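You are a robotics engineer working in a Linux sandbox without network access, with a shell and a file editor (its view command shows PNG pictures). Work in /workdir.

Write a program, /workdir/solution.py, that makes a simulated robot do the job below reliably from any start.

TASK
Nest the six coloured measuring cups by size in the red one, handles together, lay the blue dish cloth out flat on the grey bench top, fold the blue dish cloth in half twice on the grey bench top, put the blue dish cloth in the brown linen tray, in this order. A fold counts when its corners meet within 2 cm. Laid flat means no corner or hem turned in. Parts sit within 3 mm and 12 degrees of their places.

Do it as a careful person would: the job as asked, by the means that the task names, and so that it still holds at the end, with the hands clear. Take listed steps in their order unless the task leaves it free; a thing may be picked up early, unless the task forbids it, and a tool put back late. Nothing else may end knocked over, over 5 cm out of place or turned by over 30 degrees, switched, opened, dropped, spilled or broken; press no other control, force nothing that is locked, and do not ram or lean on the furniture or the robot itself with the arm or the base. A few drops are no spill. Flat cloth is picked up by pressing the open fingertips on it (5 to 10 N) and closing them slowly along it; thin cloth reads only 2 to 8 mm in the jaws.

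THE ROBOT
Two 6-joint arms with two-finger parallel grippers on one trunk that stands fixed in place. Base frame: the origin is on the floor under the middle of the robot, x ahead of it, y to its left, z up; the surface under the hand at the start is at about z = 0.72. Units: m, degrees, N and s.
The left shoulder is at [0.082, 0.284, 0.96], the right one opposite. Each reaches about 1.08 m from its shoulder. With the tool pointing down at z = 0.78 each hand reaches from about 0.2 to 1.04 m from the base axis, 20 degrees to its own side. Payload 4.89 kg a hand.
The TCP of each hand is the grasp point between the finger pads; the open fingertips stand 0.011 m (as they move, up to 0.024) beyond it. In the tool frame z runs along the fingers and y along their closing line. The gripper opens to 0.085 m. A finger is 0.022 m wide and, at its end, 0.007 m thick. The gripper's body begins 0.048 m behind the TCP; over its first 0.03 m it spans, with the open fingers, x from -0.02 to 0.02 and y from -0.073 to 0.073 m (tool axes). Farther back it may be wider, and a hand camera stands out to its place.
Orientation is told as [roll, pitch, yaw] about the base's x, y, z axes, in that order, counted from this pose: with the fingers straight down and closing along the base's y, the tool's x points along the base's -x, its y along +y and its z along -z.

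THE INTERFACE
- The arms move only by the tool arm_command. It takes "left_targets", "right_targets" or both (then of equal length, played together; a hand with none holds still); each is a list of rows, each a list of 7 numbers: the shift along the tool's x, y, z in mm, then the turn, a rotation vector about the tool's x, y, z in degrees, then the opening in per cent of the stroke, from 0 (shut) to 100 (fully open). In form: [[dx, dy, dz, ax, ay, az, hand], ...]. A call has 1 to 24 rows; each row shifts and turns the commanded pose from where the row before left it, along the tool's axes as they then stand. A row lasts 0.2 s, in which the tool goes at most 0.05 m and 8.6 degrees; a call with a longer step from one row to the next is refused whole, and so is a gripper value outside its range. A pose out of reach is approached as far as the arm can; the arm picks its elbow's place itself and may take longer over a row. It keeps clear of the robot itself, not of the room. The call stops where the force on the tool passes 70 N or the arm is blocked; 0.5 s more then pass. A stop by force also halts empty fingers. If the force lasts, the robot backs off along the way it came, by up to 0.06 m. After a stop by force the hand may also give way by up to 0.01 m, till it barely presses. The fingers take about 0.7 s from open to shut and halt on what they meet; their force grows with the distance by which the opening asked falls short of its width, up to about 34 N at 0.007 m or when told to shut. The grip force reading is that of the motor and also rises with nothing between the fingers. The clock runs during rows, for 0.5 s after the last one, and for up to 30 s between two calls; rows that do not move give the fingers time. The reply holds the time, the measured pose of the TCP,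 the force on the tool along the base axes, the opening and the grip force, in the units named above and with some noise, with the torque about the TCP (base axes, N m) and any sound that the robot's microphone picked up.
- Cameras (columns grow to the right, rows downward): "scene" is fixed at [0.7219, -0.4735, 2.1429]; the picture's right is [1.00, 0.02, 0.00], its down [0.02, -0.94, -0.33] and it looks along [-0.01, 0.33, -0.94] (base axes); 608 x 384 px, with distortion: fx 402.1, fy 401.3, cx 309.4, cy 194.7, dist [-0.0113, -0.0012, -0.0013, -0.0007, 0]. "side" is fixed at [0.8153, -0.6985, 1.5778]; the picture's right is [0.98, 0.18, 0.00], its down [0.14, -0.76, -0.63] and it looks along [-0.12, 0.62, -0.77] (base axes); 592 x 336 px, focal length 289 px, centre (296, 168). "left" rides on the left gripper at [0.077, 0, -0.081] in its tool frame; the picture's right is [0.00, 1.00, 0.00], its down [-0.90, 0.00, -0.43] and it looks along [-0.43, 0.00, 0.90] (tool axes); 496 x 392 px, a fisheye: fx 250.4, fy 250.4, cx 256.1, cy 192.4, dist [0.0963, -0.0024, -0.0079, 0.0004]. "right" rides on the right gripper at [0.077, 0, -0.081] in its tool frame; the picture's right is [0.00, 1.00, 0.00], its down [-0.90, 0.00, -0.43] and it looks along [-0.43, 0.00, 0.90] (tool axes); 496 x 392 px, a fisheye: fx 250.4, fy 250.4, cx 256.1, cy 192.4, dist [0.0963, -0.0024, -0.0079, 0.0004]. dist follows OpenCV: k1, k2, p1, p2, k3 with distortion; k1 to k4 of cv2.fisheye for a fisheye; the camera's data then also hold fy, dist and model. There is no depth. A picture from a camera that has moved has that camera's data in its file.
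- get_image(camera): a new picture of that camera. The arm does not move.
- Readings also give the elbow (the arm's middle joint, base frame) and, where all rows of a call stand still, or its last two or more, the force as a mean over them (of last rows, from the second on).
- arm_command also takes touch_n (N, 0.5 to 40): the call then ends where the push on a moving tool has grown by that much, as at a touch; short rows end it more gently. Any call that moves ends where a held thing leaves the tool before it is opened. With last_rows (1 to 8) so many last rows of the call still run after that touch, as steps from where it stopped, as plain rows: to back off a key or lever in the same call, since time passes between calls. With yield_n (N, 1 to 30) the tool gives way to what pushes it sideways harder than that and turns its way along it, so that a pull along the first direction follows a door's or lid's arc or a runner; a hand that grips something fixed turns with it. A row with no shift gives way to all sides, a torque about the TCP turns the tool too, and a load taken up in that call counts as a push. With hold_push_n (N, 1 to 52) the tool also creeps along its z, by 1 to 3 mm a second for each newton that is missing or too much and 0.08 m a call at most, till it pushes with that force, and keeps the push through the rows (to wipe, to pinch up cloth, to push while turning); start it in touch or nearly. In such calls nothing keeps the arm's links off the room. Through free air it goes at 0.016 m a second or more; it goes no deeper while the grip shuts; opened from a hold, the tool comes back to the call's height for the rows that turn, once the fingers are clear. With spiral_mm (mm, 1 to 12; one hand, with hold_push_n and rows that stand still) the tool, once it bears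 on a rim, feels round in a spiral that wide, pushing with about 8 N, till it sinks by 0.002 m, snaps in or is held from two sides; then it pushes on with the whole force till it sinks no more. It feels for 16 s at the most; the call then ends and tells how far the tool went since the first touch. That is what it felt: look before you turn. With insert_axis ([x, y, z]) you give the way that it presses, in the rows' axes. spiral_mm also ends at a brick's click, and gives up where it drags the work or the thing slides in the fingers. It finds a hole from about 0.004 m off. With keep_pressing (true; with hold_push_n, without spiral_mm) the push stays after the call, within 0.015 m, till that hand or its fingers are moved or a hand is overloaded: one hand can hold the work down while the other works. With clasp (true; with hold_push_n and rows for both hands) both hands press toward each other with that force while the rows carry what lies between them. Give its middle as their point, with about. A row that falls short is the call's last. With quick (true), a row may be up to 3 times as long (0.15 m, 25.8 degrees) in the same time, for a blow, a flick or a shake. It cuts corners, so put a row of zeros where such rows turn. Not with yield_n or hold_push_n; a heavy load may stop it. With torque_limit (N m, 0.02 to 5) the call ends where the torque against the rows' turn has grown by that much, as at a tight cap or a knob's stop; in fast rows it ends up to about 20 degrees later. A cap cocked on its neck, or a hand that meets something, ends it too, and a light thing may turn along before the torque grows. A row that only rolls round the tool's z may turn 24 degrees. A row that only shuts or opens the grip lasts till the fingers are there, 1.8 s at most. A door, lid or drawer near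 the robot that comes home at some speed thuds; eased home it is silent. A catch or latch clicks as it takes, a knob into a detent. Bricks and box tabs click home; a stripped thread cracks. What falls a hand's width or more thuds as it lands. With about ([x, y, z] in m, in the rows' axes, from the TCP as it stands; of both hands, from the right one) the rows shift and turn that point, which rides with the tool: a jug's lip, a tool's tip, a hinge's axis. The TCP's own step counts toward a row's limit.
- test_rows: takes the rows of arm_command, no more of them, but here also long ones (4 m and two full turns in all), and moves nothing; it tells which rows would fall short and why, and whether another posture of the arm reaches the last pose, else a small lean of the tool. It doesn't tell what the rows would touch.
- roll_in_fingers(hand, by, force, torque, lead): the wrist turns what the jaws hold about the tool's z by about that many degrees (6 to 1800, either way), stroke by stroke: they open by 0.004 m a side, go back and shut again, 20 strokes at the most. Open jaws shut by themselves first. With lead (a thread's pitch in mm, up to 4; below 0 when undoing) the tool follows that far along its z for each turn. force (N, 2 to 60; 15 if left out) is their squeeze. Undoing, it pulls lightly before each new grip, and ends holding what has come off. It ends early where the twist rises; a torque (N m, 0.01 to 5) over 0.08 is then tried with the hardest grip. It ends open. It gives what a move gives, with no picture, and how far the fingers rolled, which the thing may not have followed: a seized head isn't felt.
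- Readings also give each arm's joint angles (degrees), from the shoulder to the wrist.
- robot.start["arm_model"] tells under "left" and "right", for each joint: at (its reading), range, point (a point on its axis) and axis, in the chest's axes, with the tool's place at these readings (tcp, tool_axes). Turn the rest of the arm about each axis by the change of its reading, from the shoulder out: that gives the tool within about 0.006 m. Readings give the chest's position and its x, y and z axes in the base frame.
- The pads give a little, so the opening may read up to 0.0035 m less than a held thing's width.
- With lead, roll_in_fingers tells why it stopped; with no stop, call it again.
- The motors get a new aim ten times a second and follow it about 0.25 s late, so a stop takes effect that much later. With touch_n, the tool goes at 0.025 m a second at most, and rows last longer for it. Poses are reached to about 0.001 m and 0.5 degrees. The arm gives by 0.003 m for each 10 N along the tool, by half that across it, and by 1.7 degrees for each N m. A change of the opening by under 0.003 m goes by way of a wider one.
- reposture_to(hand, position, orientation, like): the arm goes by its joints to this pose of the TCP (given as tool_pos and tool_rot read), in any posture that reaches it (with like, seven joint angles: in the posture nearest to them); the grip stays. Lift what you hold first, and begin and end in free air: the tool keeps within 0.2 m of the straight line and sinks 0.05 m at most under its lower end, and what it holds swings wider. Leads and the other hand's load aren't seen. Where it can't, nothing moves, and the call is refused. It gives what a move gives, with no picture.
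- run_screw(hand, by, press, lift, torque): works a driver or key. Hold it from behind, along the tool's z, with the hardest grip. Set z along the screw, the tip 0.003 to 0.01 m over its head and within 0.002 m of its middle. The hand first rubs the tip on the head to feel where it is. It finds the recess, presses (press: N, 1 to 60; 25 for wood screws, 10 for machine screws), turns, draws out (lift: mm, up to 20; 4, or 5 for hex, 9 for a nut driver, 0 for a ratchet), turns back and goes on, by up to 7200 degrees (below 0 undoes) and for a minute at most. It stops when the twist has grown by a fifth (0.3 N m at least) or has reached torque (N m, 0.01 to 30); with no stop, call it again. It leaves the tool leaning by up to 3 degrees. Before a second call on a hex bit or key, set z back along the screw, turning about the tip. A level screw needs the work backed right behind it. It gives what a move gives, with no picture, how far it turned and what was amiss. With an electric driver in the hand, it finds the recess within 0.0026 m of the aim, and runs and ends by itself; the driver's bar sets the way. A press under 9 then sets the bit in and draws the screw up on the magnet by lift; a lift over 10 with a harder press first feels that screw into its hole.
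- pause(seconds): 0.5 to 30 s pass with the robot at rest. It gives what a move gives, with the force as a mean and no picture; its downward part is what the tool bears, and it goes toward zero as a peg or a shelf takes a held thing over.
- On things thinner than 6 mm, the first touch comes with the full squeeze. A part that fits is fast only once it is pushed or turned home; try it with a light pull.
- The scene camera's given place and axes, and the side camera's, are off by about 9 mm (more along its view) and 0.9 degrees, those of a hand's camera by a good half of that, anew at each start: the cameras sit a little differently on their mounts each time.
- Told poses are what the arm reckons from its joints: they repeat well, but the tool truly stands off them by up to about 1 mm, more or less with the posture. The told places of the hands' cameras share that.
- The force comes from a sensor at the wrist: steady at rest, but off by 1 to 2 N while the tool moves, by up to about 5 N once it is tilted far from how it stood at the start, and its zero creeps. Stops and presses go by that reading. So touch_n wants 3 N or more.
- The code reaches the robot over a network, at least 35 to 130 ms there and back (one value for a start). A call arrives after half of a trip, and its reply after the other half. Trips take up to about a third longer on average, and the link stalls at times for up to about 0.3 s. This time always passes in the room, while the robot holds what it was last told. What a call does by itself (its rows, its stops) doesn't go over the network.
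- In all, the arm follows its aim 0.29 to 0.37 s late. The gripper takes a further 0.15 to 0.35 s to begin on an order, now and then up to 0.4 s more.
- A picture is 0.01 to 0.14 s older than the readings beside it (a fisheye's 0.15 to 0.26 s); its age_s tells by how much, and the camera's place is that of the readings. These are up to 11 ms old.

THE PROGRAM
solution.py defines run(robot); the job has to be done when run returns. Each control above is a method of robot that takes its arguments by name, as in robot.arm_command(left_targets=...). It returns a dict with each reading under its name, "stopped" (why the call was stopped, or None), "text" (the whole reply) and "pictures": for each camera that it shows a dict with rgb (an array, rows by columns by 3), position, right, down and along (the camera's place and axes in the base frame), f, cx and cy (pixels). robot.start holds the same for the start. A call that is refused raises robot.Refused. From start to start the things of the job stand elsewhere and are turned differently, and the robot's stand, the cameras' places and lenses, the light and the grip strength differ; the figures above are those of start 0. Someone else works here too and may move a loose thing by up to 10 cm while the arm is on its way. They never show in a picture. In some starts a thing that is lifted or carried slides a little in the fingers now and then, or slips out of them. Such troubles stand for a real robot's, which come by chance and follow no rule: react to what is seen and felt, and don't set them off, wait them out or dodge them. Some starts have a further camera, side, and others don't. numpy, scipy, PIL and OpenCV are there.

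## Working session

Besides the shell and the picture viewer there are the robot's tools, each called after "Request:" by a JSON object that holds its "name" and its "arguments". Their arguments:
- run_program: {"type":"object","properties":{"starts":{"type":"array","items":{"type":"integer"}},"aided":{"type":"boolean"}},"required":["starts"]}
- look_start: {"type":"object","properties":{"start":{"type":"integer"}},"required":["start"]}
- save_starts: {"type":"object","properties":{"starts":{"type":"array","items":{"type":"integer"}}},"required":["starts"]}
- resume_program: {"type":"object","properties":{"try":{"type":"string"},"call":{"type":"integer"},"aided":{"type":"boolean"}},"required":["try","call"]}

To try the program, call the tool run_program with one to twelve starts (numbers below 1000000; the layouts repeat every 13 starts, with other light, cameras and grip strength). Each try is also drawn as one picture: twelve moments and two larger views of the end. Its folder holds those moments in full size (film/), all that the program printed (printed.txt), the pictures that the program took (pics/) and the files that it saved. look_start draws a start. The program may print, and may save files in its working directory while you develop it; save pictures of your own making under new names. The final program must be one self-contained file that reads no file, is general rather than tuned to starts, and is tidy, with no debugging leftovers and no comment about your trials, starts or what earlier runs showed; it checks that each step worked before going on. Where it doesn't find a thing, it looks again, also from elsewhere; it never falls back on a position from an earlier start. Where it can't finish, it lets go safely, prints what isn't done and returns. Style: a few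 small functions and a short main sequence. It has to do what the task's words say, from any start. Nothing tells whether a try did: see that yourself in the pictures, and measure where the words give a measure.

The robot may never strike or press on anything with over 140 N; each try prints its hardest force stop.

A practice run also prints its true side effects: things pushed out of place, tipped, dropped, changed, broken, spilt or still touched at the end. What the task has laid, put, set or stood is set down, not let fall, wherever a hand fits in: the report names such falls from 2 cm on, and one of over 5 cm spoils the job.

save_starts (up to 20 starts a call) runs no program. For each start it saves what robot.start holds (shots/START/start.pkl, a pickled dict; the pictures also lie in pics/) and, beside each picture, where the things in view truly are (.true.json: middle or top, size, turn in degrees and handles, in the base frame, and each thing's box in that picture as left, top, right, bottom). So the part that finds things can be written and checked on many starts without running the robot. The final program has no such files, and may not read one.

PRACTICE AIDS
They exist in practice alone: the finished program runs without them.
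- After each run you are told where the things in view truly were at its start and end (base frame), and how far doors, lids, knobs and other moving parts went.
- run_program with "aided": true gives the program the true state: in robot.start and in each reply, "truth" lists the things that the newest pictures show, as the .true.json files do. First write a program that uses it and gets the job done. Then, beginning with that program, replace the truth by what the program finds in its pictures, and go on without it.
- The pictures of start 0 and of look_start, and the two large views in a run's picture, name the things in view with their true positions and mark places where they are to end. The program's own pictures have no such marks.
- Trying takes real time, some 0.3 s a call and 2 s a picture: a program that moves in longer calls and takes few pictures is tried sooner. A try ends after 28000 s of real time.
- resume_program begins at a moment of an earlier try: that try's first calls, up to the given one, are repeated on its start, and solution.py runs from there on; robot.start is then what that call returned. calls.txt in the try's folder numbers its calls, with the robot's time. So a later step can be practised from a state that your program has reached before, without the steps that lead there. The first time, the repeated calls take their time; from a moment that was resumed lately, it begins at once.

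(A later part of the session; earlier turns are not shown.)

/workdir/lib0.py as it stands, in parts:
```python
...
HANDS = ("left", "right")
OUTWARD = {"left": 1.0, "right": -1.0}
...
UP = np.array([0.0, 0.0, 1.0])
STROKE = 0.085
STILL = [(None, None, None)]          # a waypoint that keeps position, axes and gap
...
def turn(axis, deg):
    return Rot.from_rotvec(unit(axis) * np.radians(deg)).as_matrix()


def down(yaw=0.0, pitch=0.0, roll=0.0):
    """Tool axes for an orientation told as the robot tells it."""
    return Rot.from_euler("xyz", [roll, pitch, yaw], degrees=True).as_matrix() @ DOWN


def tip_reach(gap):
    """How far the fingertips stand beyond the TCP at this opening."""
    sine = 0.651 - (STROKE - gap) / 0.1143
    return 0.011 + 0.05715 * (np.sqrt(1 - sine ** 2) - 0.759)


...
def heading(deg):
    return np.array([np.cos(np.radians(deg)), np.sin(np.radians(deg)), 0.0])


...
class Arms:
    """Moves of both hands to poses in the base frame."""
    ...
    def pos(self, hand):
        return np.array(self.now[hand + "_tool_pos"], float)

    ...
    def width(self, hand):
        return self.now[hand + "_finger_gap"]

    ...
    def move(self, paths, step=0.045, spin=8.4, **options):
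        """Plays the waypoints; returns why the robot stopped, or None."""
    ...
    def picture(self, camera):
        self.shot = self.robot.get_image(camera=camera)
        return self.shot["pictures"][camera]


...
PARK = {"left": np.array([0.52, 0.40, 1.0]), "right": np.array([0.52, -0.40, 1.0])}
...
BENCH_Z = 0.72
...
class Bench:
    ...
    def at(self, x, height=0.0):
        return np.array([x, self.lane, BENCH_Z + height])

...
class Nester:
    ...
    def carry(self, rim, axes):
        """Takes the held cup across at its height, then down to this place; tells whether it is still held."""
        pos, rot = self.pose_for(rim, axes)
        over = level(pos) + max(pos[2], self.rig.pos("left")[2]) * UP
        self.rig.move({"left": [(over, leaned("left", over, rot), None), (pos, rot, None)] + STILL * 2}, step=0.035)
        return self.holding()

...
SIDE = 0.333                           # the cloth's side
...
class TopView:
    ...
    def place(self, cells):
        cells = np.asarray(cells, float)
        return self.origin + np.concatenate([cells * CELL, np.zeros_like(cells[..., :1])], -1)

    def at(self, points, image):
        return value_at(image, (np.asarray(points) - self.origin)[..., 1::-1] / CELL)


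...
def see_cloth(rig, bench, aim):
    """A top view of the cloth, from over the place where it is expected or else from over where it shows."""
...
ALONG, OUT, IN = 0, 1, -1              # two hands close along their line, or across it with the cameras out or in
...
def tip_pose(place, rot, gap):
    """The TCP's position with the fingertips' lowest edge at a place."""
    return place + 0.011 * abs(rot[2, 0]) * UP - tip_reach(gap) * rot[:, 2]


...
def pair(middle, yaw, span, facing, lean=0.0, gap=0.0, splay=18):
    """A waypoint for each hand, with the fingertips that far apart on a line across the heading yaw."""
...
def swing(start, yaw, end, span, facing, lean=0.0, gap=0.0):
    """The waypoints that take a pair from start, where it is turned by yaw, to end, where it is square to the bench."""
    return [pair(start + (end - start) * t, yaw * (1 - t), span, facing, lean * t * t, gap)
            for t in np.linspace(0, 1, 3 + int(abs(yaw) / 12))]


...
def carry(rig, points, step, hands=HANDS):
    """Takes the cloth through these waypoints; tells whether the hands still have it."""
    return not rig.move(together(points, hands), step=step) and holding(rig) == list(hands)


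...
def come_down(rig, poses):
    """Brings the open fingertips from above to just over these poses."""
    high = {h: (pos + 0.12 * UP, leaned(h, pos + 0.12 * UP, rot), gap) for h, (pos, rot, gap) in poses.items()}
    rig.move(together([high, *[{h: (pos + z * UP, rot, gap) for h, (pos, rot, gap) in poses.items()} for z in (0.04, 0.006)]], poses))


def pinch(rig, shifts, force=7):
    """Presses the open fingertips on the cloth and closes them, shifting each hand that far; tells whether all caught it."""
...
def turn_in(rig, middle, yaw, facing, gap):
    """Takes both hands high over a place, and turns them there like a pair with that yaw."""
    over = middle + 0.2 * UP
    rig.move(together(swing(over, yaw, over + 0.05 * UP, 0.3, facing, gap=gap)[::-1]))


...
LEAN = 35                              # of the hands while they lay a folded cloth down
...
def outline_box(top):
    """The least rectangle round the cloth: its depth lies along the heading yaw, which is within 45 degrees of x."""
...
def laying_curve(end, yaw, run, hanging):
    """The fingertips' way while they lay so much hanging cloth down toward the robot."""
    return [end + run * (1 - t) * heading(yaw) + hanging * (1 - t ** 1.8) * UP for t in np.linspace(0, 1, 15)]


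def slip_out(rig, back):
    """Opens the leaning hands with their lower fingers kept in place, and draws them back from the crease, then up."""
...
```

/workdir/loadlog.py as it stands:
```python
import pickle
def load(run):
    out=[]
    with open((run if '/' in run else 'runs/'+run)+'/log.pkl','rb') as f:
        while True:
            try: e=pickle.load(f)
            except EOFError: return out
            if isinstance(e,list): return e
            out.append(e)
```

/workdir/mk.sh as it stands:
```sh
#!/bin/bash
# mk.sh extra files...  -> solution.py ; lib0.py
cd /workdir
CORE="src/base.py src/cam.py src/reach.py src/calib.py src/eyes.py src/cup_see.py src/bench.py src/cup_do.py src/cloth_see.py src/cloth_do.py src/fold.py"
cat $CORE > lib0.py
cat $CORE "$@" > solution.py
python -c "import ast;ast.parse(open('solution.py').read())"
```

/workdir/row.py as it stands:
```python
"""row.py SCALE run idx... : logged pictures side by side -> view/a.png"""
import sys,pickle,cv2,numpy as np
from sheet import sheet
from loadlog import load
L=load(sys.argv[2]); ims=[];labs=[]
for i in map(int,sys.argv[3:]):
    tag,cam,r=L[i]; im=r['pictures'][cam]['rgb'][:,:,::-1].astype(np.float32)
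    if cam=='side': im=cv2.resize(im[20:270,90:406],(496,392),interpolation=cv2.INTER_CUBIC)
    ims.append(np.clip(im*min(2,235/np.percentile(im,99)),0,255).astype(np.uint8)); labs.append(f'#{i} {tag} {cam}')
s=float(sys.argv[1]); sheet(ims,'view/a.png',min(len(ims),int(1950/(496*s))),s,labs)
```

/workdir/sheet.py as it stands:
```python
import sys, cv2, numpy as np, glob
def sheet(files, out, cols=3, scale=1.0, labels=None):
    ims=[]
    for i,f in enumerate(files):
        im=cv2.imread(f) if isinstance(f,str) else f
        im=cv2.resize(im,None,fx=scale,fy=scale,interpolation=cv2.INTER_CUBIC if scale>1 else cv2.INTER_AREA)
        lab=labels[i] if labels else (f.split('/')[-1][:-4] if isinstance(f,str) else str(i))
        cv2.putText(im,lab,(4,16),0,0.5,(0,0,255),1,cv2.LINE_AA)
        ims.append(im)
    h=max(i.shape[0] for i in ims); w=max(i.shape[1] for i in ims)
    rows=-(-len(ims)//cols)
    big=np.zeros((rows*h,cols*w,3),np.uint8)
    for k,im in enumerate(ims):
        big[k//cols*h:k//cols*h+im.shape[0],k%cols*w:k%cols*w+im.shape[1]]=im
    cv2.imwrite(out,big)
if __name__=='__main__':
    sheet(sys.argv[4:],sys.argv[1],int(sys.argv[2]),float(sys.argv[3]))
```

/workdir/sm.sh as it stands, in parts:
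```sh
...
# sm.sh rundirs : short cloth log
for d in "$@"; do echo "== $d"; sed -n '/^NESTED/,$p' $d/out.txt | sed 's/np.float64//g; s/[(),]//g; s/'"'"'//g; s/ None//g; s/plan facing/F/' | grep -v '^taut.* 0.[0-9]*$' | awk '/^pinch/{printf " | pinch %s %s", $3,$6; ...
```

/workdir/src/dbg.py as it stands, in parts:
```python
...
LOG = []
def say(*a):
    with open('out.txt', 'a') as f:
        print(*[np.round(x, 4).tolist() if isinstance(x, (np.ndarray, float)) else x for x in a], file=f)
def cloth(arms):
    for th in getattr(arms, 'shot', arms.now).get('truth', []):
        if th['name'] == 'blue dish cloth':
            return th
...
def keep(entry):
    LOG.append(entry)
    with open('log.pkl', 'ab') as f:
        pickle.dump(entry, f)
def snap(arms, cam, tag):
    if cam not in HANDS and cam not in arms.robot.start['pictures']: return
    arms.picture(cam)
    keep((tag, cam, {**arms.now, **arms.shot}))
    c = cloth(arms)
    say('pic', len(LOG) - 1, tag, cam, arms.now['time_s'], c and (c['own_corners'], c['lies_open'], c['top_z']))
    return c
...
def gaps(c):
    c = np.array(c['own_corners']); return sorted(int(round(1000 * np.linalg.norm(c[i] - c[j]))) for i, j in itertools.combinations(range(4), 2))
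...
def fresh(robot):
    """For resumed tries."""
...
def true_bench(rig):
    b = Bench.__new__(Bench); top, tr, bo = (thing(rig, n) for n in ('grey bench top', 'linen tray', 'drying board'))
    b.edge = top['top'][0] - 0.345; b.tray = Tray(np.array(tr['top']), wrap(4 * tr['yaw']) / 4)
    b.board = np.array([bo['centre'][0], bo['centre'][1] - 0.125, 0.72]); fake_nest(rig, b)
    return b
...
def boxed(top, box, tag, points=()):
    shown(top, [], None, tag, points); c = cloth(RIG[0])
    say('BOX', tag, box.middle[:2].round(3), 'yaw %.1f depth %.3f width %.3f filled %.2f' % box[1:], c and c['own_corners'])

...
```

```bash
cd /workdir
ls -l --time-style=full-iso runs/029_start159/out.txt runs/029_start152/out.txt runs/030_start8/out.txt | awk '{print $7,$9}'
cat > src/expE.py <<'E'
def tru(rig, tag, order):
    rig.picture('left'); keep((tag, 'left', {**rig.now, **rig.shot})); c = cloth(rig)
    oc = np.array(c['own_corners']); r = ((oc[order] - oc.mean(0) * [1, 1, 0] - [0, 0, 0.72]) * 1000).round().astype(int)
    say('#%d' % (len(LOG) - 1), '%-6s' % tag, ' '.join('%4d %4d %3d |' % tuple(v) for v in r), gaps(c)[-1], [round(rig.width(h) * 1000, 1) for h in HANDS], (oc.mean(0) - (rig.pos('left') + rig.pos('right')) / 2)[:2].round(3), rig.now['time_s'])
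def run(robot):
    rig = fresh(robot); bench = true_bench(rig)
    top = see_cloth(rig, bench, bench.at(0.65)); strip = outline_box(top)
    order = [0, 1, 2, 3]
    tru(rig, 'strip', order)
    yaw = strip.yaw - 90; middle = strip.middle; span = 0.116; gap = 0.083
    turn_in(rig, middle, yaw, OUT, gap)
    come_down(rig, pair(middle, yaw, span, OUT, gap=gap))
    pinch(rig, {h: np.zeros(3) for h in HANDS}, 12)
    e = bench.edge
    def go(points, step=0.03): return carry(rig, [pair(bench.at(x, z), 0, span, OUT, lean) for x, z, lean in points + points[-1:]], step)
    carry(rig, swing(middle + 0.17 * UP, yaw, bench.at(e - 0.035, 0.18), span, OUT), 0.025)
    go([(e - 0.035, 0.18, 0)]); tru(rig, 'hang', order); snap(rig, 'side', 'hang')
    go([(e - 0.035, 0.07, 0), (e + 0.04, 0.04, -20), (e + 0.09, 0.02, -35), (e + 0.17, 0.014, -35)]); tru(rig, 'edge1', order); snap(rig, 'side', 'edge1')
    go([(e + 0.12, 0.1, -15), (e + 0.06, 0.18, 0), (e - 0.035, 0.18, 0)]); tru(rig, 'hang', order)
    go([(e - 0.035, 0.1, 0), (e + 0.06, 0.07, 0), (e + 0.12, 0.04, -10), (e + 0.17, 0.014, -35)]); tru(rig, 'edge2', order)
    go([(e + 0.12, 0.1, -15), (e + 0.06, 0.18, 0), (e - 0.035, 0.18, 0)]); tru(rig, 'hang', order)
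    go([(e - 0.035, 0.07, -35), (e - 0.025, 0.035, -45), (e + 0.03, 0.025, -45), (e + 0.17, 0.02, -45)]); tru(rig, 'edge3', order)
    go([(e + 0.14, 0.1, -15), (e + 0.14, 0.18, 0), (0.84, 0.16, 35)]); tru(rig, 'hang', order)
    curve = laying_curve(bench.at(0.56, 0.014), 0, 0.28, (SIDE - gap) / 2)
    carry(rig, [pair(point, 0, span, OUT, LEAN) for point in curve[1:] + curve[-1:]], 0.04); tru(rig, 'toward', order)
    go([(0.62, 0.1, 15), (0.64, 0.18, 0), (e - 0.035, 0.18, 0)]); tru(rig, 'hang', order)
    go([(e - 0.035, 0.07, 0), (e + 0.04, 0.04, -20), (e + 0.09, 0.02, -35), (e + 0.17, 0.014, -35)]); tru(rig, 'edge1', order)
    slip_out(rig, 0.06 * heading(0))
    top = see_cloth(rig, bench, bench.at(e + 0.12)); boxed(top, outline_box(top), 'fold2'); tru(rig, 'end', order)
E
./mk.sh src/dbg.py src/expE.py
```

```text
22:13:13.064881728 runs/029_start152/out.txt
22:55:34.779118109 runs/029_start159/out.txt
00:02:20.903887807 runs/030_start8/out.txt
```

Request:
{"name": "resume_program", "arguments": {"try": "011_start8", "call": 60, "aided": true}}

```text
start 8: the program ran to its end; ended at 233 s after 37 calls; force stops 0; side effects: none; picture: runs/031_start8/film.png
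truly, at the start (base frame, m): orange nesting cup middle [0.727, 0.342, 0.76], turned -90.0 degrees; yellow nesting cup middle [0.509, 0.376, 0.76], turned -108.0 degrees; green nesting cup middle [0.874, 0.315, 0.748], turned -17.0 degrees; blue nesting cup middle [0.623, 0.336, 0.76], turned -90.0 degrees; purple nesting cup middle [0.552, 0.186, 0.76], turned 148.0 degrees; blue dish cloth middle [0.712, -0.09, 0.744], its own corners [[0.659, -0.12, 0.721], [0.708, -0.211, 0.721], [0.734, -0.145, 0.721], [0.715, 0.06, 0.721]], 23% lying open; grey bench top top [0.789, -0.04, 0.72], turned -90.0 degrees; linen tray top [0.728, -0.39, 0.725], turned -75.0 degrees; drying board middle [0.644, 0.295, 0.726], turned -90.0 degrees; red nesting cup middle [0.675, 0.245, 0.76], turned 90.0 degrees; brown linen tray middle [0.728, -0.39, 0.735], turned -75.0 degrees
truly, at the end (base frame, m): orange nesting cup middle [0.727, 0.342, 0.76], turned -90.0 degrees; yellow nesting cup middle [0.509, 0.376, 0.76], turned -108.0 degrees; green nesting cup middle [0.874, 0.315, 0.748], turned -17.0 degrees; blue nesting cup middle [0.623, 0.336, 0.76], turned -90.0 degrees; purple nesting cup middle [0.552, 0.186, 0.76], turned 148.0 degrees; blue dish cloth middle [0.562, -0.039, 0.724], its own corners [[0.484, 0.045, 0.721], [0.473, 0.03, 0.723], [0.472, 0.032, 0.725], [0.481, 0.031, 0.726]], 27% lying open; grey bench top top [0.789, -0.04, 0.72], turned -90.0 degrees; linen tray top [0.728, -0.39, 0.725], turned -75.0 degrees; drying board middle [0.644, 0.295, 0.726], turned -90.0 degrees; red nesting cup middle [0.675, 0.245, 0.76], turned 90.0 degrees
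```

```bash
cd /workdir; d=$(ls -d runs/031*); cat $d/out.txt | grep -v '^pic' | sed 's/np.float64//g' | cut -c1-220
```

```text
#3 strip     3 -167   2 |   -2 -167   1 |    0  170   1 |    0  164   6 | 337 [85.3, 85.3] [0.1, -0.242] 163.5
pinch {'left': (0.004, (0.7483)), 'right': (0.0064, (0.7481))} 180.6 None
#4 hang     12    7  50 |    7   -2  46 |   -3    0  44 |  -17   -4  54 | 31 [3.6, 3.6] [-0.001, 0.078] 189.0
#5 edge1     2    7   1 |   -1   -1   3 |   -2   -1   5 |    1   -7   7 | 15 [3.6, 3.6] [-0.144, 0.075] 192.8
#6 hang     18    7  49 |    4   -3  45 |   -6    1  47 |  -15   -4  57 | 36 [3.6, 3.6] [-0.006, 0.08] 196.3
#7 edge2     5    8   1 |   -2   -1   3 |   -3   -1   5 |    2   -6   7 | 16 [3.6, 3.6] [-0.144, 0.077] 200.0
#8 hang     18    7  50 |    5   -3  45 |   -7    1  48 |  -17   -5  58 | 38 [3.6, 3.6] [-0.009, 0.081] 203.6
#9 edge3     2    8   1 |   -2   -2   5 |   -3   -1   7 |    4   -5   8 | 15 [3.6, 3.6] [-0.145, 0.078] 207.5
#10 hang     19   10  35 |    6   -3  23 |   -5    1  23 |  -20   -9  27 | 44 [3.6, 3.6] [0.023, 0.076] 211.8
#11 toward    0    8   5 |    9   -5   1 |    3   -3   1 |  -11   -2   1 | 20 [3.6, 3.6] [0.144, 0.082] 215.8
#12 hang     13    9  47 |    9   -5  38 |   -3   -2  39 |  -20   -3  54 | 36 [3.6, 3.6] [-0.012, 0.076] 220.0
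#13 edge1     7   10   1 |   -5   -4   4 |   -6   -2   5 |    3   -4   7 | 19 [3.6, 3.2] [-0.146, 0.075] 223.7
SEE 0 #14 fold2 t 232.5 area 0.263 [] ('open', 0.27, [3, 9, 9, 15, 18, 19], 0.742) None
BOX fold2 [0.564, -0.04] yaw 2.1 depth 0.177 width 0.178 filled 0.93 [[0.484, 0.045, 0.721], [0.473, 0.03, 0.723], [0.472, 0.032, 0.725], [0.481, 0.031, 0.726]]
#15 end       7   10   1 |   -4   -5   3 |   -5   -3   5 |    4   -4   6 | 19 [40.4, 40.4] [-0.087, -0.146] 232.5
```

```bash
cd /workdir
tail -3 runs/031_start8/calls.txt | cut -c1-200
cat > src/expF.py <<'E'
def tru(rig, tag, order=[0, 1, 2, 3], cam='right'):
    rig.picture(cam); keep((tag, cam, {**rig.now, **rig.shot})); c = cloth(rig)
    if not c: return say(tag, 'unseen')
    oc = np.array(c['own_corners']); r = ((oc[order] - oc.mean(0) * [1, 1, 0] - [0, 0, 0.72]) * 1000).round().astype(int)
    say('#%d' % (len(LOG) - 1), '%-6s' % tag, ' '.join('%4d %4d %3d |' % tuple(v) for v in r), gaps(c)[-1], round(rig.width('right') * 1000, 1), oc.mean(0)[:2].round(3), c['centre'], rig.now['time_s'])
def run(robot):
    rig = fresh(robot); bench = true_bench(rig); e = bench.edge
    top = see_cloth(rig, bench, bench.at(0.6)); sq = outline_box(top)
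    tru(rig, 'start')
    rot = down(sq.yaw + 90); place = lambda p, r: tip_pose(p, r, STROKE)
    come_down(rig, {'right': (place(sq.middle + 0.008 * UP, rot), rot, STROKE)})
    rig.move({'right': STILL * 5}, hold_push_n=5); tru(rig, 'press')
    z = rig.pos('right')[2]
    at = lambda x, y: np.array([x, y, z])
    rig.move({'right': [(at(e + 0.13, sq.middle[1]), down(45), None), (None, down(0), None)] + STILL}, step=0.01, spin=6, hold_push_n=5); tru(rig, 'twist')
    rig.move({'right': [(at(e - 0.03 + sq.width / 2, sq.middle[1]), None, None)] + STILL}, step=0.01, hold_push_n=5); tru(rig, 'slide')
    rig.go('right', rig.pos('right') + 0.08 * UP)
    top = see_cloth(rig, bench, bench.at(e + 0.08)); sq = outline_box(top); boxed(top, sq, 'edge'); tru(rig, 'look')
    def pose(point, yaw, lean, gap): 
        r = turn(heading(yaw + 90), -lean) @ down(yaw + 90)
        return tip_pose(point, r, 0), r, gap
    tip = np.array([e + 0.003, sq.middle[1], BENCH_Z + 0.008])
    rig.move({'right': [pose(tip + [-0.05, 0, 0.12], 0, 60, STROKE), pose(tip + [-0.06, 0, 0.015], 0, 60, STROKE), pose(tip, 0, 60, STROKE)] + STILL}, step=0.025)
    tru(rig, 'open'); snap(rig, 'side', 'open')
    rig.move({'right': [(None, None, g) for g in np.linspace(0.075, 0, 6)] + STILL * 2}); tru(rig, 'shut'); snap(rig, 'side', 'shut')
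    yaw = bench.tray.yaw; a = heading(yaw); rim = bench.tray.middle + 0.106 * a + 0.025 * UP
    say('tray', bench.tray)
    rig.move({'right': [pose(tip + [0.02, 0, 0.08], 0, 45, 0), pose(tip + [0.08, 0, 0.2], 0, 20, 0), pose(rim + 0.04 * a + 0.17 * UP, yaw, 20, 0), pose(rim + 0.03 * a + 0.122 * UP, yaw, 20, 0)] + STILL * 2}, step=0.025)
    tru(rig, 'hang'); snap(rig, 'side', 'hang')
    arc = [pose(rim + 0.12 * (np.cos(t) * UP - np.sin(t) * a), yaw, 20 + 20 * t / 1.4, 0) for t in np.linspace(0, 1.4, 8)]
    end = bench.tray.middle - 0.058 * a + 0.014 * UP
    rig.move({'right': arc + [pose(end + 0.01 * UP + 0.02 * a, yaw, 40, 0), pose(end, yaw, 40, 0)] + STILL * 2}, step=0.02)
    tru(rig, 'laid'); snap(rig, 'side', 'laid')
    slip_out(rig, -0.035 * a + 0.025 * UP)
    top = see_cloth(rig, bench, bench.tray.middle); boxed(top, outline_box(top), 'tray'); tru(rig, 'end')
E
./mk.sh src/dbg.py src/expF.py
```

```text
95 232.5 s arm_command
96 232.6 s get_image
97 232.8 s get_image
```

Request:
{"name": "resume_program", "arguments": {"try": "031_start8", "call": 95, "aided": true}}

```text
start 8: the program crashed; ended at 280 s after 27 calls; force stops 0; side effects: none; picture: runs/032_start8/film.png
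truly, at the start (base frame, m): orange nesting cup middle [0.727, 0.342, 0.76], turned -90.0 degrees; yellow nesting cup middle [0.509, 0.376, 0.76], turned -108.0 degrees; green nesting cup middle [0.874, 0.315, 0.748], turned -17.0 degrees; blue nesting cup middle [0.623, 0.336, 0.76], turned -90.0 degrees; purple nesting cup middle [0.552, 0.186, 0.76], turned 148.0 degrees; blue dish cloth middle [0.712, -0.09, 0.744], its own corners [[0.659, -0.12, 0.721], [0.708, -0.211, 0.721], [0.734, -0.145, 0.721], [0.715, 0.06, 0.721]], 23% lying open; grey bench top top [0.789, -0.04, 0.72], turned -90.0 degrees; linen tray top [0.728, -0.39, 0.725], turned -75.0 degrees; drying board middle [0.644, 0.295, 0.726], turned -90.0 degrees; red nesting cup middle [0.675, 0.245, 0.76], turned 90.0 degrees; brown linen tray middle [0.728, -0.39, 0.735], turned -75.0 degrees
truly, at the end (base frame, m): orange nesting cup middle [0.727, 0.342, 0.76], turned -90.0 degrees; yellow nesting cup middle [0.509, 0.376, 0.76], turned -108.0 degrees; green nesting cup middle [0.874, 0.315, 0.748], turned -17.0 degrees; blue nesting cup middle [0.623, 0.336, 0.76], turned -90.0 degrees; purple nesting cup middle [0.552, 0.186, 0.76], turned 148.0 degrees; blue dish cloth middle [0.503, -0.032, 0.723], its own corners [[0.581, 0.051, 0.721], [0.566, 0.062, 0.724], [0.567, 0.063, 0.725], [0.567, 0.053, 0.727]], 28% lying open; grey bench top top [0.789, -0.04, 0.72], turned -90.0 degrees; linen tray top [0.728, -0.39, 0.725], turned -75.0 degrees; brown linen tray middle [0.728, -0.39, 0.735], turned -75.0 degrees; drying board middle [0.644, 0.295, 0.726], turned -90.0 degrees; red nesting cup middle [0.675, 0.245, 0.76], turned 90.0 degrees
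Traceback (most recent call last):
  File "solution.py", line 1699, in run
    slip_out(rig, -0.035 * a + 0.025 * UP)
    ~~~~~~~~^^^^^^^^^^^^^^^^^^^^^^^^^^^^^^
  File "solution.py", line 1483, in slip_out
    rig.move(paths, step=0.01)
    ~~~~~~~~^^^^^^^^^^^^^^^^^^
  File "solution.py", line 1572, in _checked
    s = _move(self, paths, **k)
  File "solution.py", line 125, in move
    rows = self.rows(paths, step, spin)
  File "solution.py", line 103, in rows
    for k in range(max(len(path) for path in paths.values())):
                   ~~~^^^^^^^^^^^^^^^^^^^^^^^^^^^^^^^^^^^^^^
ValueError: max() iterable argument is empty
```

```bash
cd /workdir; d=$(ls -d runs/032*); cat $d/out.txt | grep -v '^pic' | sed 's/np.float64//g' | cut -c1-220
```

```text
#3 start     7   10   1 |   -4   -5   3 |   -5   -3   5 |    4   -4   6 | 19 85.3 [0.477, 0.034] [0.562, -0.039, 0.724] 240.4
#4 press     7   10   1 |   -4   -5   3 |   -5   -3   5 |    4   -4   6 | 19 85.3 [0.477, 0.034] [0.562, -0.039, 0.724] 246.4
#5 twist    10   -6   1 |   -5    4   4 |   -3    5   6 |   -4   -4   7 | 18 85.3 [0.64, 0.057] [0.574, -0.033, 0.724] 250.9
#6 slide    10   -6   1 |   -5    5   4 |   -3    6   5 |   -4   -4   7 | 19 85.3 [0.57, 0.057] [0.503, -0.032, 0.723] 253.7
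SEE 0 #7 edge t 257.9 area 0.263 [] ('open', 0.28, [2, 10, 10, 15, 19, 19], 0.734) None
BOX edge [0.502, -0.034] yaw 9.1 depth 0.177 width 0.176 filled 0.94 [[0.581, 0.051, 0.721], [0.566, 0.062, 0.724], [0.567, 0.063, 0.725], [0.567, 0.053, 0.727]]
#8 look     11   -6   1 |   -4    5   4 |   -3    6   5 |   -3   -4   7 | 19 85.3 [0.57, 0.057] [0.503, -0.032, 0.723] 257.9
!!SHORT right 262.4 [0.4258, -0.0345, 0.7403] [0.3701, -0.0351, 0.8094] None 0.0853 [0.5, -0.7, 0.8]
#9 open     11   -6   1 |   -4    5   4 |   -3    6   5 |   -3   -4   7 | 19 85.3 [0.57, 0.057] [0.503, -0.032, 0.723] 262.4
#10 shut     11   -6   1 |   -4    5   4 |   -3    6   5 |   -3   -4   7 | 19 0.0 [0.57, 0.057] [0.503, -0.032, 0.723] 266.3
tray Tray(middle=array([ 0.72475069, -0.38886864,  0.725     ]), yaw=15.255111694335938)
#11 hang     11   -6   1 |   -4    5   4 |   -3    6   5 |   -3   -4   7 | 19 0.0 [0.57, 0.057] [0.503, -0.032, 0.723] 274.7
#12 laid     11   -6   1 |   -4    5   4 |   -3    6   5 |   -3   -4   7 | 19 0.0 [0.57, 0.057] [0.503, -0.032, 0.723] 280.0
```

```bash
cd /workdir
grep -n "" runs/032_start8/calls.txt | sed -n '100,118p' | cut -c1-100
cat > src/expG.py <<'E'
def run(robot):
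    rig = Arms(robot)
    rig.move({h: [(PARK[h] + [0, 0.05 * OUTWARD[h], 0.05], down(), None)] for h in HANDS})
    first = True
    for hand in HANDS[::-1]:
      for x, y in ((0.394, -0.1), (0.394, 0.0), (0.394, 0.08), (0.444, -0.1), (0.444, 0.0), (0.444, 0.1), (0.494, 0.0), (0.544, -0.06)):
        line = []
        for yaw in (-30, 0, 30, 45):
          for cam in (1, -1):
            best = 0
            for lean in (30, 40, 50, 60, 70):
                r = turn(heading(yaw * -OUTWARD[hand] + 90), -lean) @ down(yaw * -OUTWARD[hand] + 90 * cam)
                p = tip_pose(np.array([x, y, 0.728]), r, 0)
                rows = rig.rows({hand: [(p + 0.15 * UP + [0.08, 0, 0], r, None), (p + [0, 0, 0.03], r, None), (p, r, None)]}, 0.3, 40)[hand]
                rep = robot.test_rows(**{hand + '_targets': rows})
                text = rep['text']
                if first: say(rep.keys(), text); first = False
                if 'short' in text and 'no row' not in text.lower() and 'none' not in text.lower():
                    if x == 0.444 and y == 0 and yaw == 0: say(lean, text)
                    break
                best = lean
            line.append('%d/%d:%d' % (yaw, cam, best))
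        say(hand, x, y, *line)
E
./mk.sh src/dbg.py src/expG.py
```

```text
100:100 240.4 s arm_command
101:101 240.5 s get_image
102:102 240.8 s get_image
103:103 244.6 s arm_command
104:104 246.4 s arm_command
105:105 246.6 s get_image
106:106 250.9 s arm_command
107:107 251.1 s get_image
108:108 253.7 s arm_command
109:109 253.8 s get_image
110:110 255.0 s arm_command
111:111 257.9 s arm_command
112:112 258.0 s get_image
113:113 258.2 s get_image
114:114 262.4 s arm_command
115:115 262.5 s get_image
116:116 266.3 s arm_command
117:117 266.5 s get_image
118:118 272.1 s arm_command
```

Request:
{"name": "run_program", "arguments": {"starts": [0], "aided": true}}

```text
start 0: the program ran to its end; ended at 27 s after 501 calls; force stops 0; side effects: none; picture: runs/033_start0/film.png
truly, at the start (base frame, m): orange nesting cup middle [0.797, 0.457, 0.748], turned 177.0 degrees; yellow nesting cup middle [0.599, 0.431, 0.758], turned -48.0 degrees; green nesting cup middle [0.904, 0.325, 0.76], turned 19.0 degrees; blue nesting cup middle [0.723, 0.336, 0.76], turned -90.0 degrees; purple nesting cup middle [0.671, 0.255, 0.76], turned 90.0 degrees; blue dish cloth middle [0.705, -0.099, 0.743], its own corners [[0.649, -0.088, 0.721], [0.642, -0.199, 0.721], [0.696, -0.16, 0.721], [0.766, 0.028, 0.721]], 22% lying open; grey bench top top [0.889, -0.04, 0.72], turned -90.0 degrees; linen tray top [0.818, -0.374, 0.725], turned -75.0 degrees; drying board middle [0.744, 0.295, 0.726], turned -90.0 degrees; red nesting cup middle [0.775, 0.245, 0.76], turned 90.0 degrees; brown linen tray middle [0.818, -0.374, 0.735], turned -75.0 degrees
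truly, at the end (base frame, m): orange nesting cup middle [0.797, 0.457, 0.748], turned 177.0 degrees; yellow nesting cup middle [0.599, 0.431, 0.758], turned -48.0 degrees; green nesting cup middle [0.904, 0.325, 0.76], turned 19.0 degrees; blue nesting cup middle [0.723, 0.336, 0.76], turned -90.0 degrees; purple nesting cup middle [0.671, 0.255, 0.76], turned 90.0 degrees; blue dish cloth middle [0.705, -0.099, 0.743], its own corners [[0.649, -0.088, 0.721], [0.642, -0.199, 0.721], [0.696, -0.16, 0.721], [0.766, 0.028, 0.721]], 22% lying open; grey bench top top [0.889, -0.04, 0.72], turned -90.0 degrees; linen tray top [0.818, -0.374, 0.725], turned -75.0 degrees; door lever middle [0.439, 0.772, 1.021], turned to -0.0 degrees (shut 0.0, open 40.0); drying board middle [0.744, 0.295, 0.726], turned -90.0 degrees; brown linen tray middle [0.818, -0.374, 0.735], turned -75.0 degrees
truly, parts that move: door lever turns from 0 (shut) to 40 (open) degrees: -0 at the start, -0 to -0 on the way, -0 at the end
```

```bash
cd /workdir; d=$(ls -d runs/033*); cat $d/out.txt | cut -c1-600
```

```text
dict_keys(['stopped', 'text', 'every row is in reach', 'truth', 'pictures']) every row is in reach
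right 0.394 -0.1 -30/1:60 -30/-1:60 0/1:40 0/-1:40 30/1:40 30/-1:40 45/1:40 45/-1:40
right 0.394 0.0 -30/1:60 -30/-1:40 0/1:40 0/-1:40 30/1:40 30/-1:40 45/1:40 45/-1:40
right 0.394 0.08 -30/1:60 -30/-1:30 0/1:40 0/-1:40 30/1:40 30/-1:40 45/1:40 45/-1:40
right 0.444 -0.1 -30/1:50 -30/-1:50 0/1:40 0/-1:40 30/1:40 30/-1:40 45/1:50 45/-1:50
50 right hand would fall short: row 5 (row 5: the arm would meet the robot's body; short by 0.019 m and 0.0 degrees; no clear posture reaches the last pose from here; it does with the tool turned by [-10.0, 0.0, -11.0] degrees about the base axes)
50 right hand would fall short: row 5 (row 5: the arm would meet the robot's body; short by 0.019 m and 0.0 degrees; no clear posture reaches the last pose from here; it does with the tool turned by [0.0, 15.0, 0.0] degrees about the base axes)
right 0.444 0.0 -30/1:60 -30/-1:60 0/1:40 0/-1:40 30/1:40 30/-1:40 45/1:70 45/-1:70
right 0.444 0.1 -30/1:70 -30/-1:40 0/1:40 0/-1:40 30/1:50 30/-1:50 45/1:70 45/-1:70
right 0.494 0.0 -30/1:70 -30/-1:70 0/1:70 0/-1:70 30/1:70 30/-1:70 45/1:70 45/-1:70
right 0.544 -0.06 -30/1:70 -30/-1:70 0/1:70 0/-1:70 30/1:70 30/-1:70 45/1:70 45/-1:70
left 0.394 -0.1 -30/1:30 -30/-1:40 0/1:40 0/-1:40 30/1:40 30/-1:40 45/1:40 45/-1:40
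left 0.394 0.0 -30/1:40 -30/-1:60 0/1:40 0/-1:40 30/1:40 30/-1:40 45/1:40 45/-1:40
left 0.394 0.08 -30/1:60 -30/-1:60 0/1:40 0/-1:40 30/1:40 30/-1:40 45/1:40 45/-1:40
left 0.444 -0.1 -30/1:40 -30/-1:70 0/1:40 0/-1:40 30/1:50 30/-1:50 45/1:70 45/-1:70
50 left hand would fall short: row 5 (row 5: the arm would meet the robot's body; short by 0.018 m and 0.0 degrees; no clear posture reaches the last pose from here; it does with the tool turned by [-7.0, 11.0, -8.0] degrees about the base axes)
50 left hand would fall short: row 5 (row 5: the arm would meet the robot's body; short by 0.018 m and 0.0 degrees; no clear posture reaches the last pose from here; it does with the tool turned by [0.0, 15.0, 0.0] degrees about the base axes)
left 0.444 0.0 -30/1:60 -30/-1:60 0/1:40 0/-1:40 30/1:40 30/-1:40 45/1:70 45/-1:70
left 0.444 0.1 -30/1:50 -30/-1:50 0/1:40 0/-1:40 30/1:40 30/-1:40 45/1:50 45/-1:50
left 0.494 0.0 -30/1:70 -30/-1:70 0/1:70 0/-1:70 30/1:70 30/-1:70 45/1:70 45/-1:70
left 0.544 -0.06 -30/1:70 -30/-1:70 0/1:70 0/-1:70 30/1:70 30/-1:70 45/1:70 45/-1:70
```

```bash
cd /workdir; python - <<'E'
from loadlog import load
for r in ('032_start8','031_start8'):
    print([(i,e[0],e[1]) for i,e in enumerate(load(r))])
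E
python row.py 0.95 032_start8 3 7 9 10
```

```text
[(0, 'view', 'left'), (1, 'view', 'right'), (2, 'view', 'right'), (3, 'start', 'right'), (4, 'press', 'right'), (5, 'twist', 'right'), (6, 'slide', 'right'), (7, 'view', 'right'), (8, 'look', 'right'), (9, 'open', 'right'), (10, 'shut', 'right'), (11, 'hang', 'right'), (12, 'laid', 'right')]
[(0, 'view', 'left'), (1, 'view', 'right'), (2, 'view', 'right'), (3, 'strip', 'left'), (4, 'hang', 'left'), (5, 'edge1', 'left'), (6, 'hang', 'left'), (7, 'edge2', 'left'), (8, 'hang', 'left'), (9, 'edge3', 'left'), (10, 'hang', 'left'), (11, 'toward', 'left'), (12, 'hang', 'left'), (13, 'edge1', 'left'), (14, 'view', 'right'), (15, 'end', 'left')]
```

View /workdir/view/a.png

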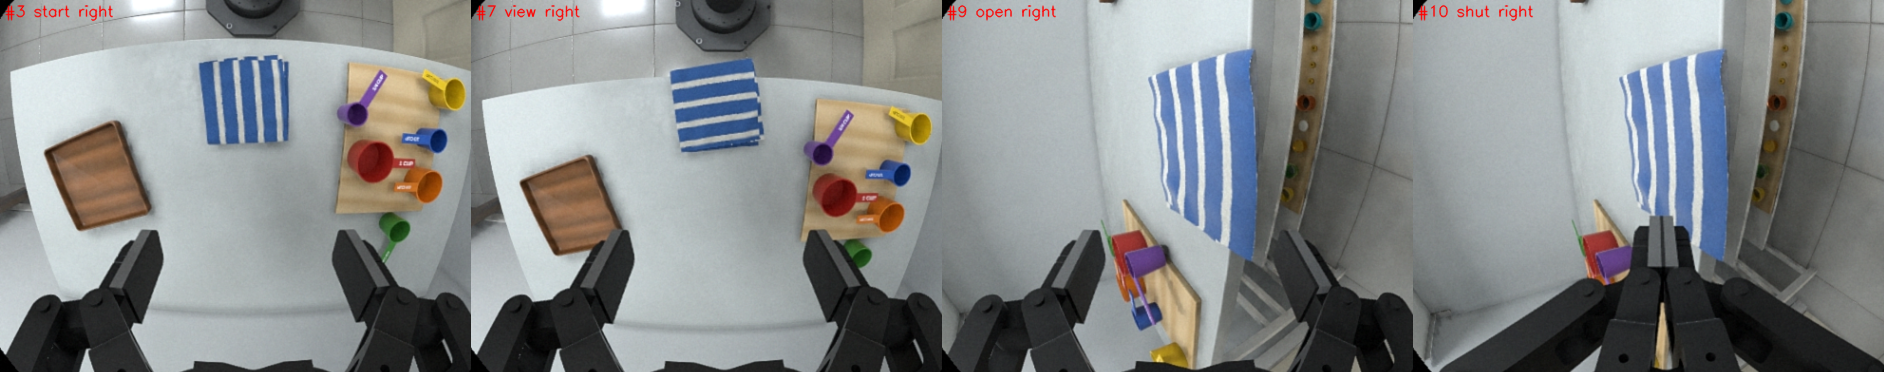

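```bash
cd /workdir; python - <<'E'
s=open('src/expF.py').read()
a=s.index("    rot = down(sq.yaw + 90)"); b=s.index("    def pose(")
s=s[:a]+s[b:]
a=s.index("    tip = np.array"); b=s.index("    yaw = bench.tray.yaw")
s=s[:a]+'''    def jaw(x, z, gap, lean=40):
        r = turn(heading(sq.yaw + 90), -lean) @ down(sq.yaw + 90); c = r[:, 1] * np.sign(r[2, 1])
        return np.array([e + x, sq.middle[1] - 0.06 * np.sin(np.radians(sq.yaw)), BENCH_Z + z]) + c * gap / 2 - tip_reach(gap) * r[:, 2], r, gap
    tip = np.array([e + 0.003, sq.middle[1], BENCH_Z + 0.008])
    rig.move({'right': [jaw(-0.03, 0.15, STROKE), jaw(-0.046, 0.03, STROKE), jaw(-0.046, -0.025, STROKE)]}, step=0.03)
    rig.move({'right': [jaw(-0.009, -0.025, STROKE), jaw(-0.007, -0.002, STROKE)] + STILL}, step=0.01)
    tru(rig, 'open'); snap(rig, 'side', 'open')
    rig.move({'right': [jaw(-0.007, -0.002, g) for g in np.linspace(0.075, 0, 6)] + STILL * 2}); tru(rig, 'shut'); snap(rig, 'side', 'shut')
'''+s[b:]
open('src/expF.py','w').write(s)
E
./mk.sh src/dbg.py src/expF.py
```

```text
(no output)
```

Request:
{"name": "resume_program", "arguments": {"try": "032_start8", "call": 111, "aided": true}}

```text
start 8: the program ran to its end; ended at 301 s after 23 calls; force stops 0; side effects: none; picture: runs/034_start8/film.png
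truly, at the start (base frame, m): orange nesting cup middle [0.727, 0.342, 0.76], turned -90.0 degrees; yellow nesting cup middle [0.509, 0.376, 0.76], turned -108.0 degrees; green nesting cup middle [0.874, 0.315, 0.748], turned -17.0 degrees; blue nesting cup middle [0.623, 0.336, 0.76], turned -90.0 degrees; purple nesting cup middle [0.552, 0.186, 0.76], turned 148.0 degrees; blue dish cloth middle [0.712, -0.09, 0.744], its own corners [[0.659, -0.12, 0.721], [0.708, -0.211, 0.721], [0.734, -0.145, 0.721], [0.715, 0.06, 0.721]], 23% lying open; grey bench top top [0.789, -0.04, 0.72], turned -90.0 degrees; linen tray top [0.728, -0.39, 0.725], turned -75.0 degrees; drying board middle [0.644, 0.295, 0.726], turned -90.0 degrees; red nesting cup middle [0.675, 0.245, 0.76], turned 90.0 degrees; brown linen tray middle [0.728, -0.39, 0.735], turned -75.0 degrees
truly, at the end (base frame, m): orange nesting cup middle [0.727, 0.342, 0.76], turned -90.0 degrees; yellow nesting cup middle [0.509, 0.376, 0.76], turned -108.0 degrees; green nesting cup middle [0.874, 0.315, 0.748], turned -17.0 degrees; blue nesting cup middle [0.623, 0.336, 0.76], turned -90.0 degrees; purple nesting cup middle [0.552, 0.186, 0.76], turned 148.0 degrees; blue dish cloth middle [0.724, -0.386, 0.732], its own corners [[0.801, -0.319, 0.726], [0.788, -0.336, 0.726], [0.768, -0.282, 0.726], [0.777, -0.297, 0.738]], 27% lying open; grey bench top top [0.789, -0.04, 0.72], turned -90.0 degrees; linen tray top [0.728, -0.39, 0.725], turned -75.0 degrees; drying board middle [0.644, 0.295, 0.726], turned -90.0 degrees; red nesting cup middle [0.675, 0.245, 0.76], turned 90.0 degrees; brown linen tray middle [0.728, -0.39, 0.735], turned -75.0 degrees
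```

```bash
cd /workdir; d=$(ls -d runs/034*); cat $d/out.txt | grep -v '^pic' | sed 's/np.float64//g' | cut -c1-220; python row.py 0.78 034_start8 4 5 6 7 8
```

```text
#4 start    11   -6   1 |   -4    5   4 |   -3    6   5 |   -3   -4   7 | 19 85.3 [0.57, 0.057] [0.503, -0.032, 0.723] 267.8
#5 open     11   -6   1 |   -4    5   3 |   -3    6   5 |   -3   -4   7 | 19 85.3 [0.57, 0.057] [0.504, -0.032, 0.724] 275.5
#6 shut     11   -5   1 |   -4    5   4 |   -3    6   6 |   -3   -4   7 | 18 12.0 [0.564, 0.054] [0.497, -0.034, 0.724] 278.1
tray Tray(middle=array([ 0.72494839, -0.38887099,  0.725     ]), yaw=15.422137260437012)
#7 hang      4  -19   1 |   -8    0   2 |   -7   10   8 |   13   10  18 | 35 3.2 [0.842, -0.302] [0.856, -0.352, 0.807] 286.4
#8 laid     18  -10   6 |    5  -27   6 |  -15   26   6 |   -7   11  21 | 57 3.2 [0.783, -0.309] [0.724, -0.387, 0.733] 291.8
SEE 0 #9 tray t 300.7 area 0.258 [] ('open', 0.27, [21, 21, 35, 42, 50, 58], 0.753) None
BOX tray [0.723, -0.385] yaw 14.0 depth 0.183 width 0.175 filled 0.90 [[0.801, -0.319, 0.726], [0.788, -0.336, 0.726], [0.768, -0.282, 0.726], [0.777, -0.297, 0.738]]
#10 end      17  -11   6 |    4  -28   6 |  -16   27   6 |   -7   12  18 | 58 40.0 [0.784, -0.308] [0.724, -0.386, 0.732] 300.7
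```

View /workdir/view/a.png

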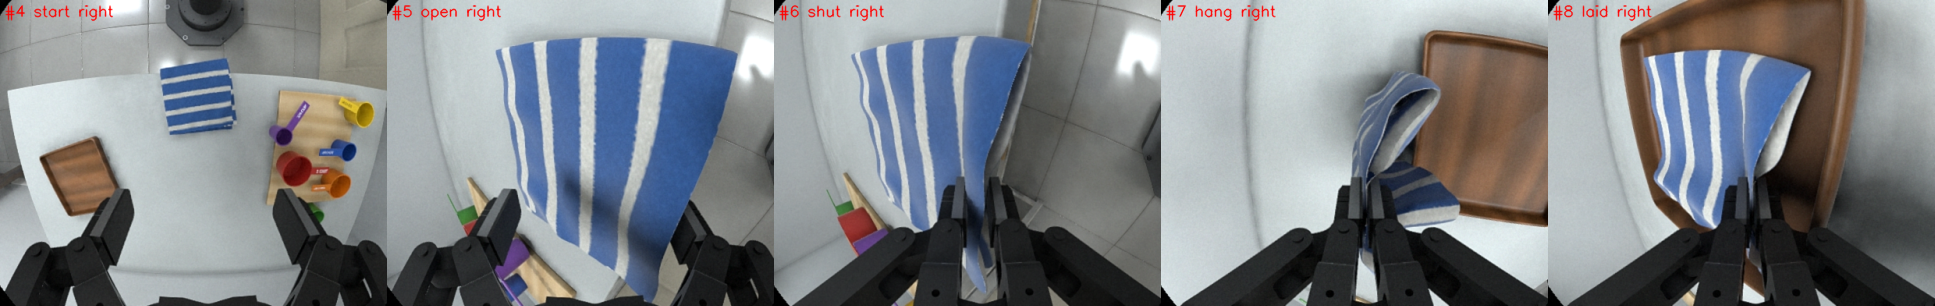

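```bash
cd /workdir; python - <<'E'
import cv2,numpy as np
from sheet import sheet
from loadlog import load
ims=[];labs=[]
for r,idx in (('154',(48,49,50)),('153',(67,68,69)),('156',(50,51,52)),('152',(60,61,62))):
    L=load('029_start'+r)
    for i in idx:
        tag,cam,d=L[i]; im=d['pictures'][cam]['rgb'][:,:,::-1].astype(np.float32)
        ims.append(np.clip(im*min(2,235/np.percentile(im,99)),0,255).astype(np.uint8)); labs.append(f'{r} {tag}')
sheet(ims,'view/a.png',6,0.65,labs)
E
```

```text
(no output)
```

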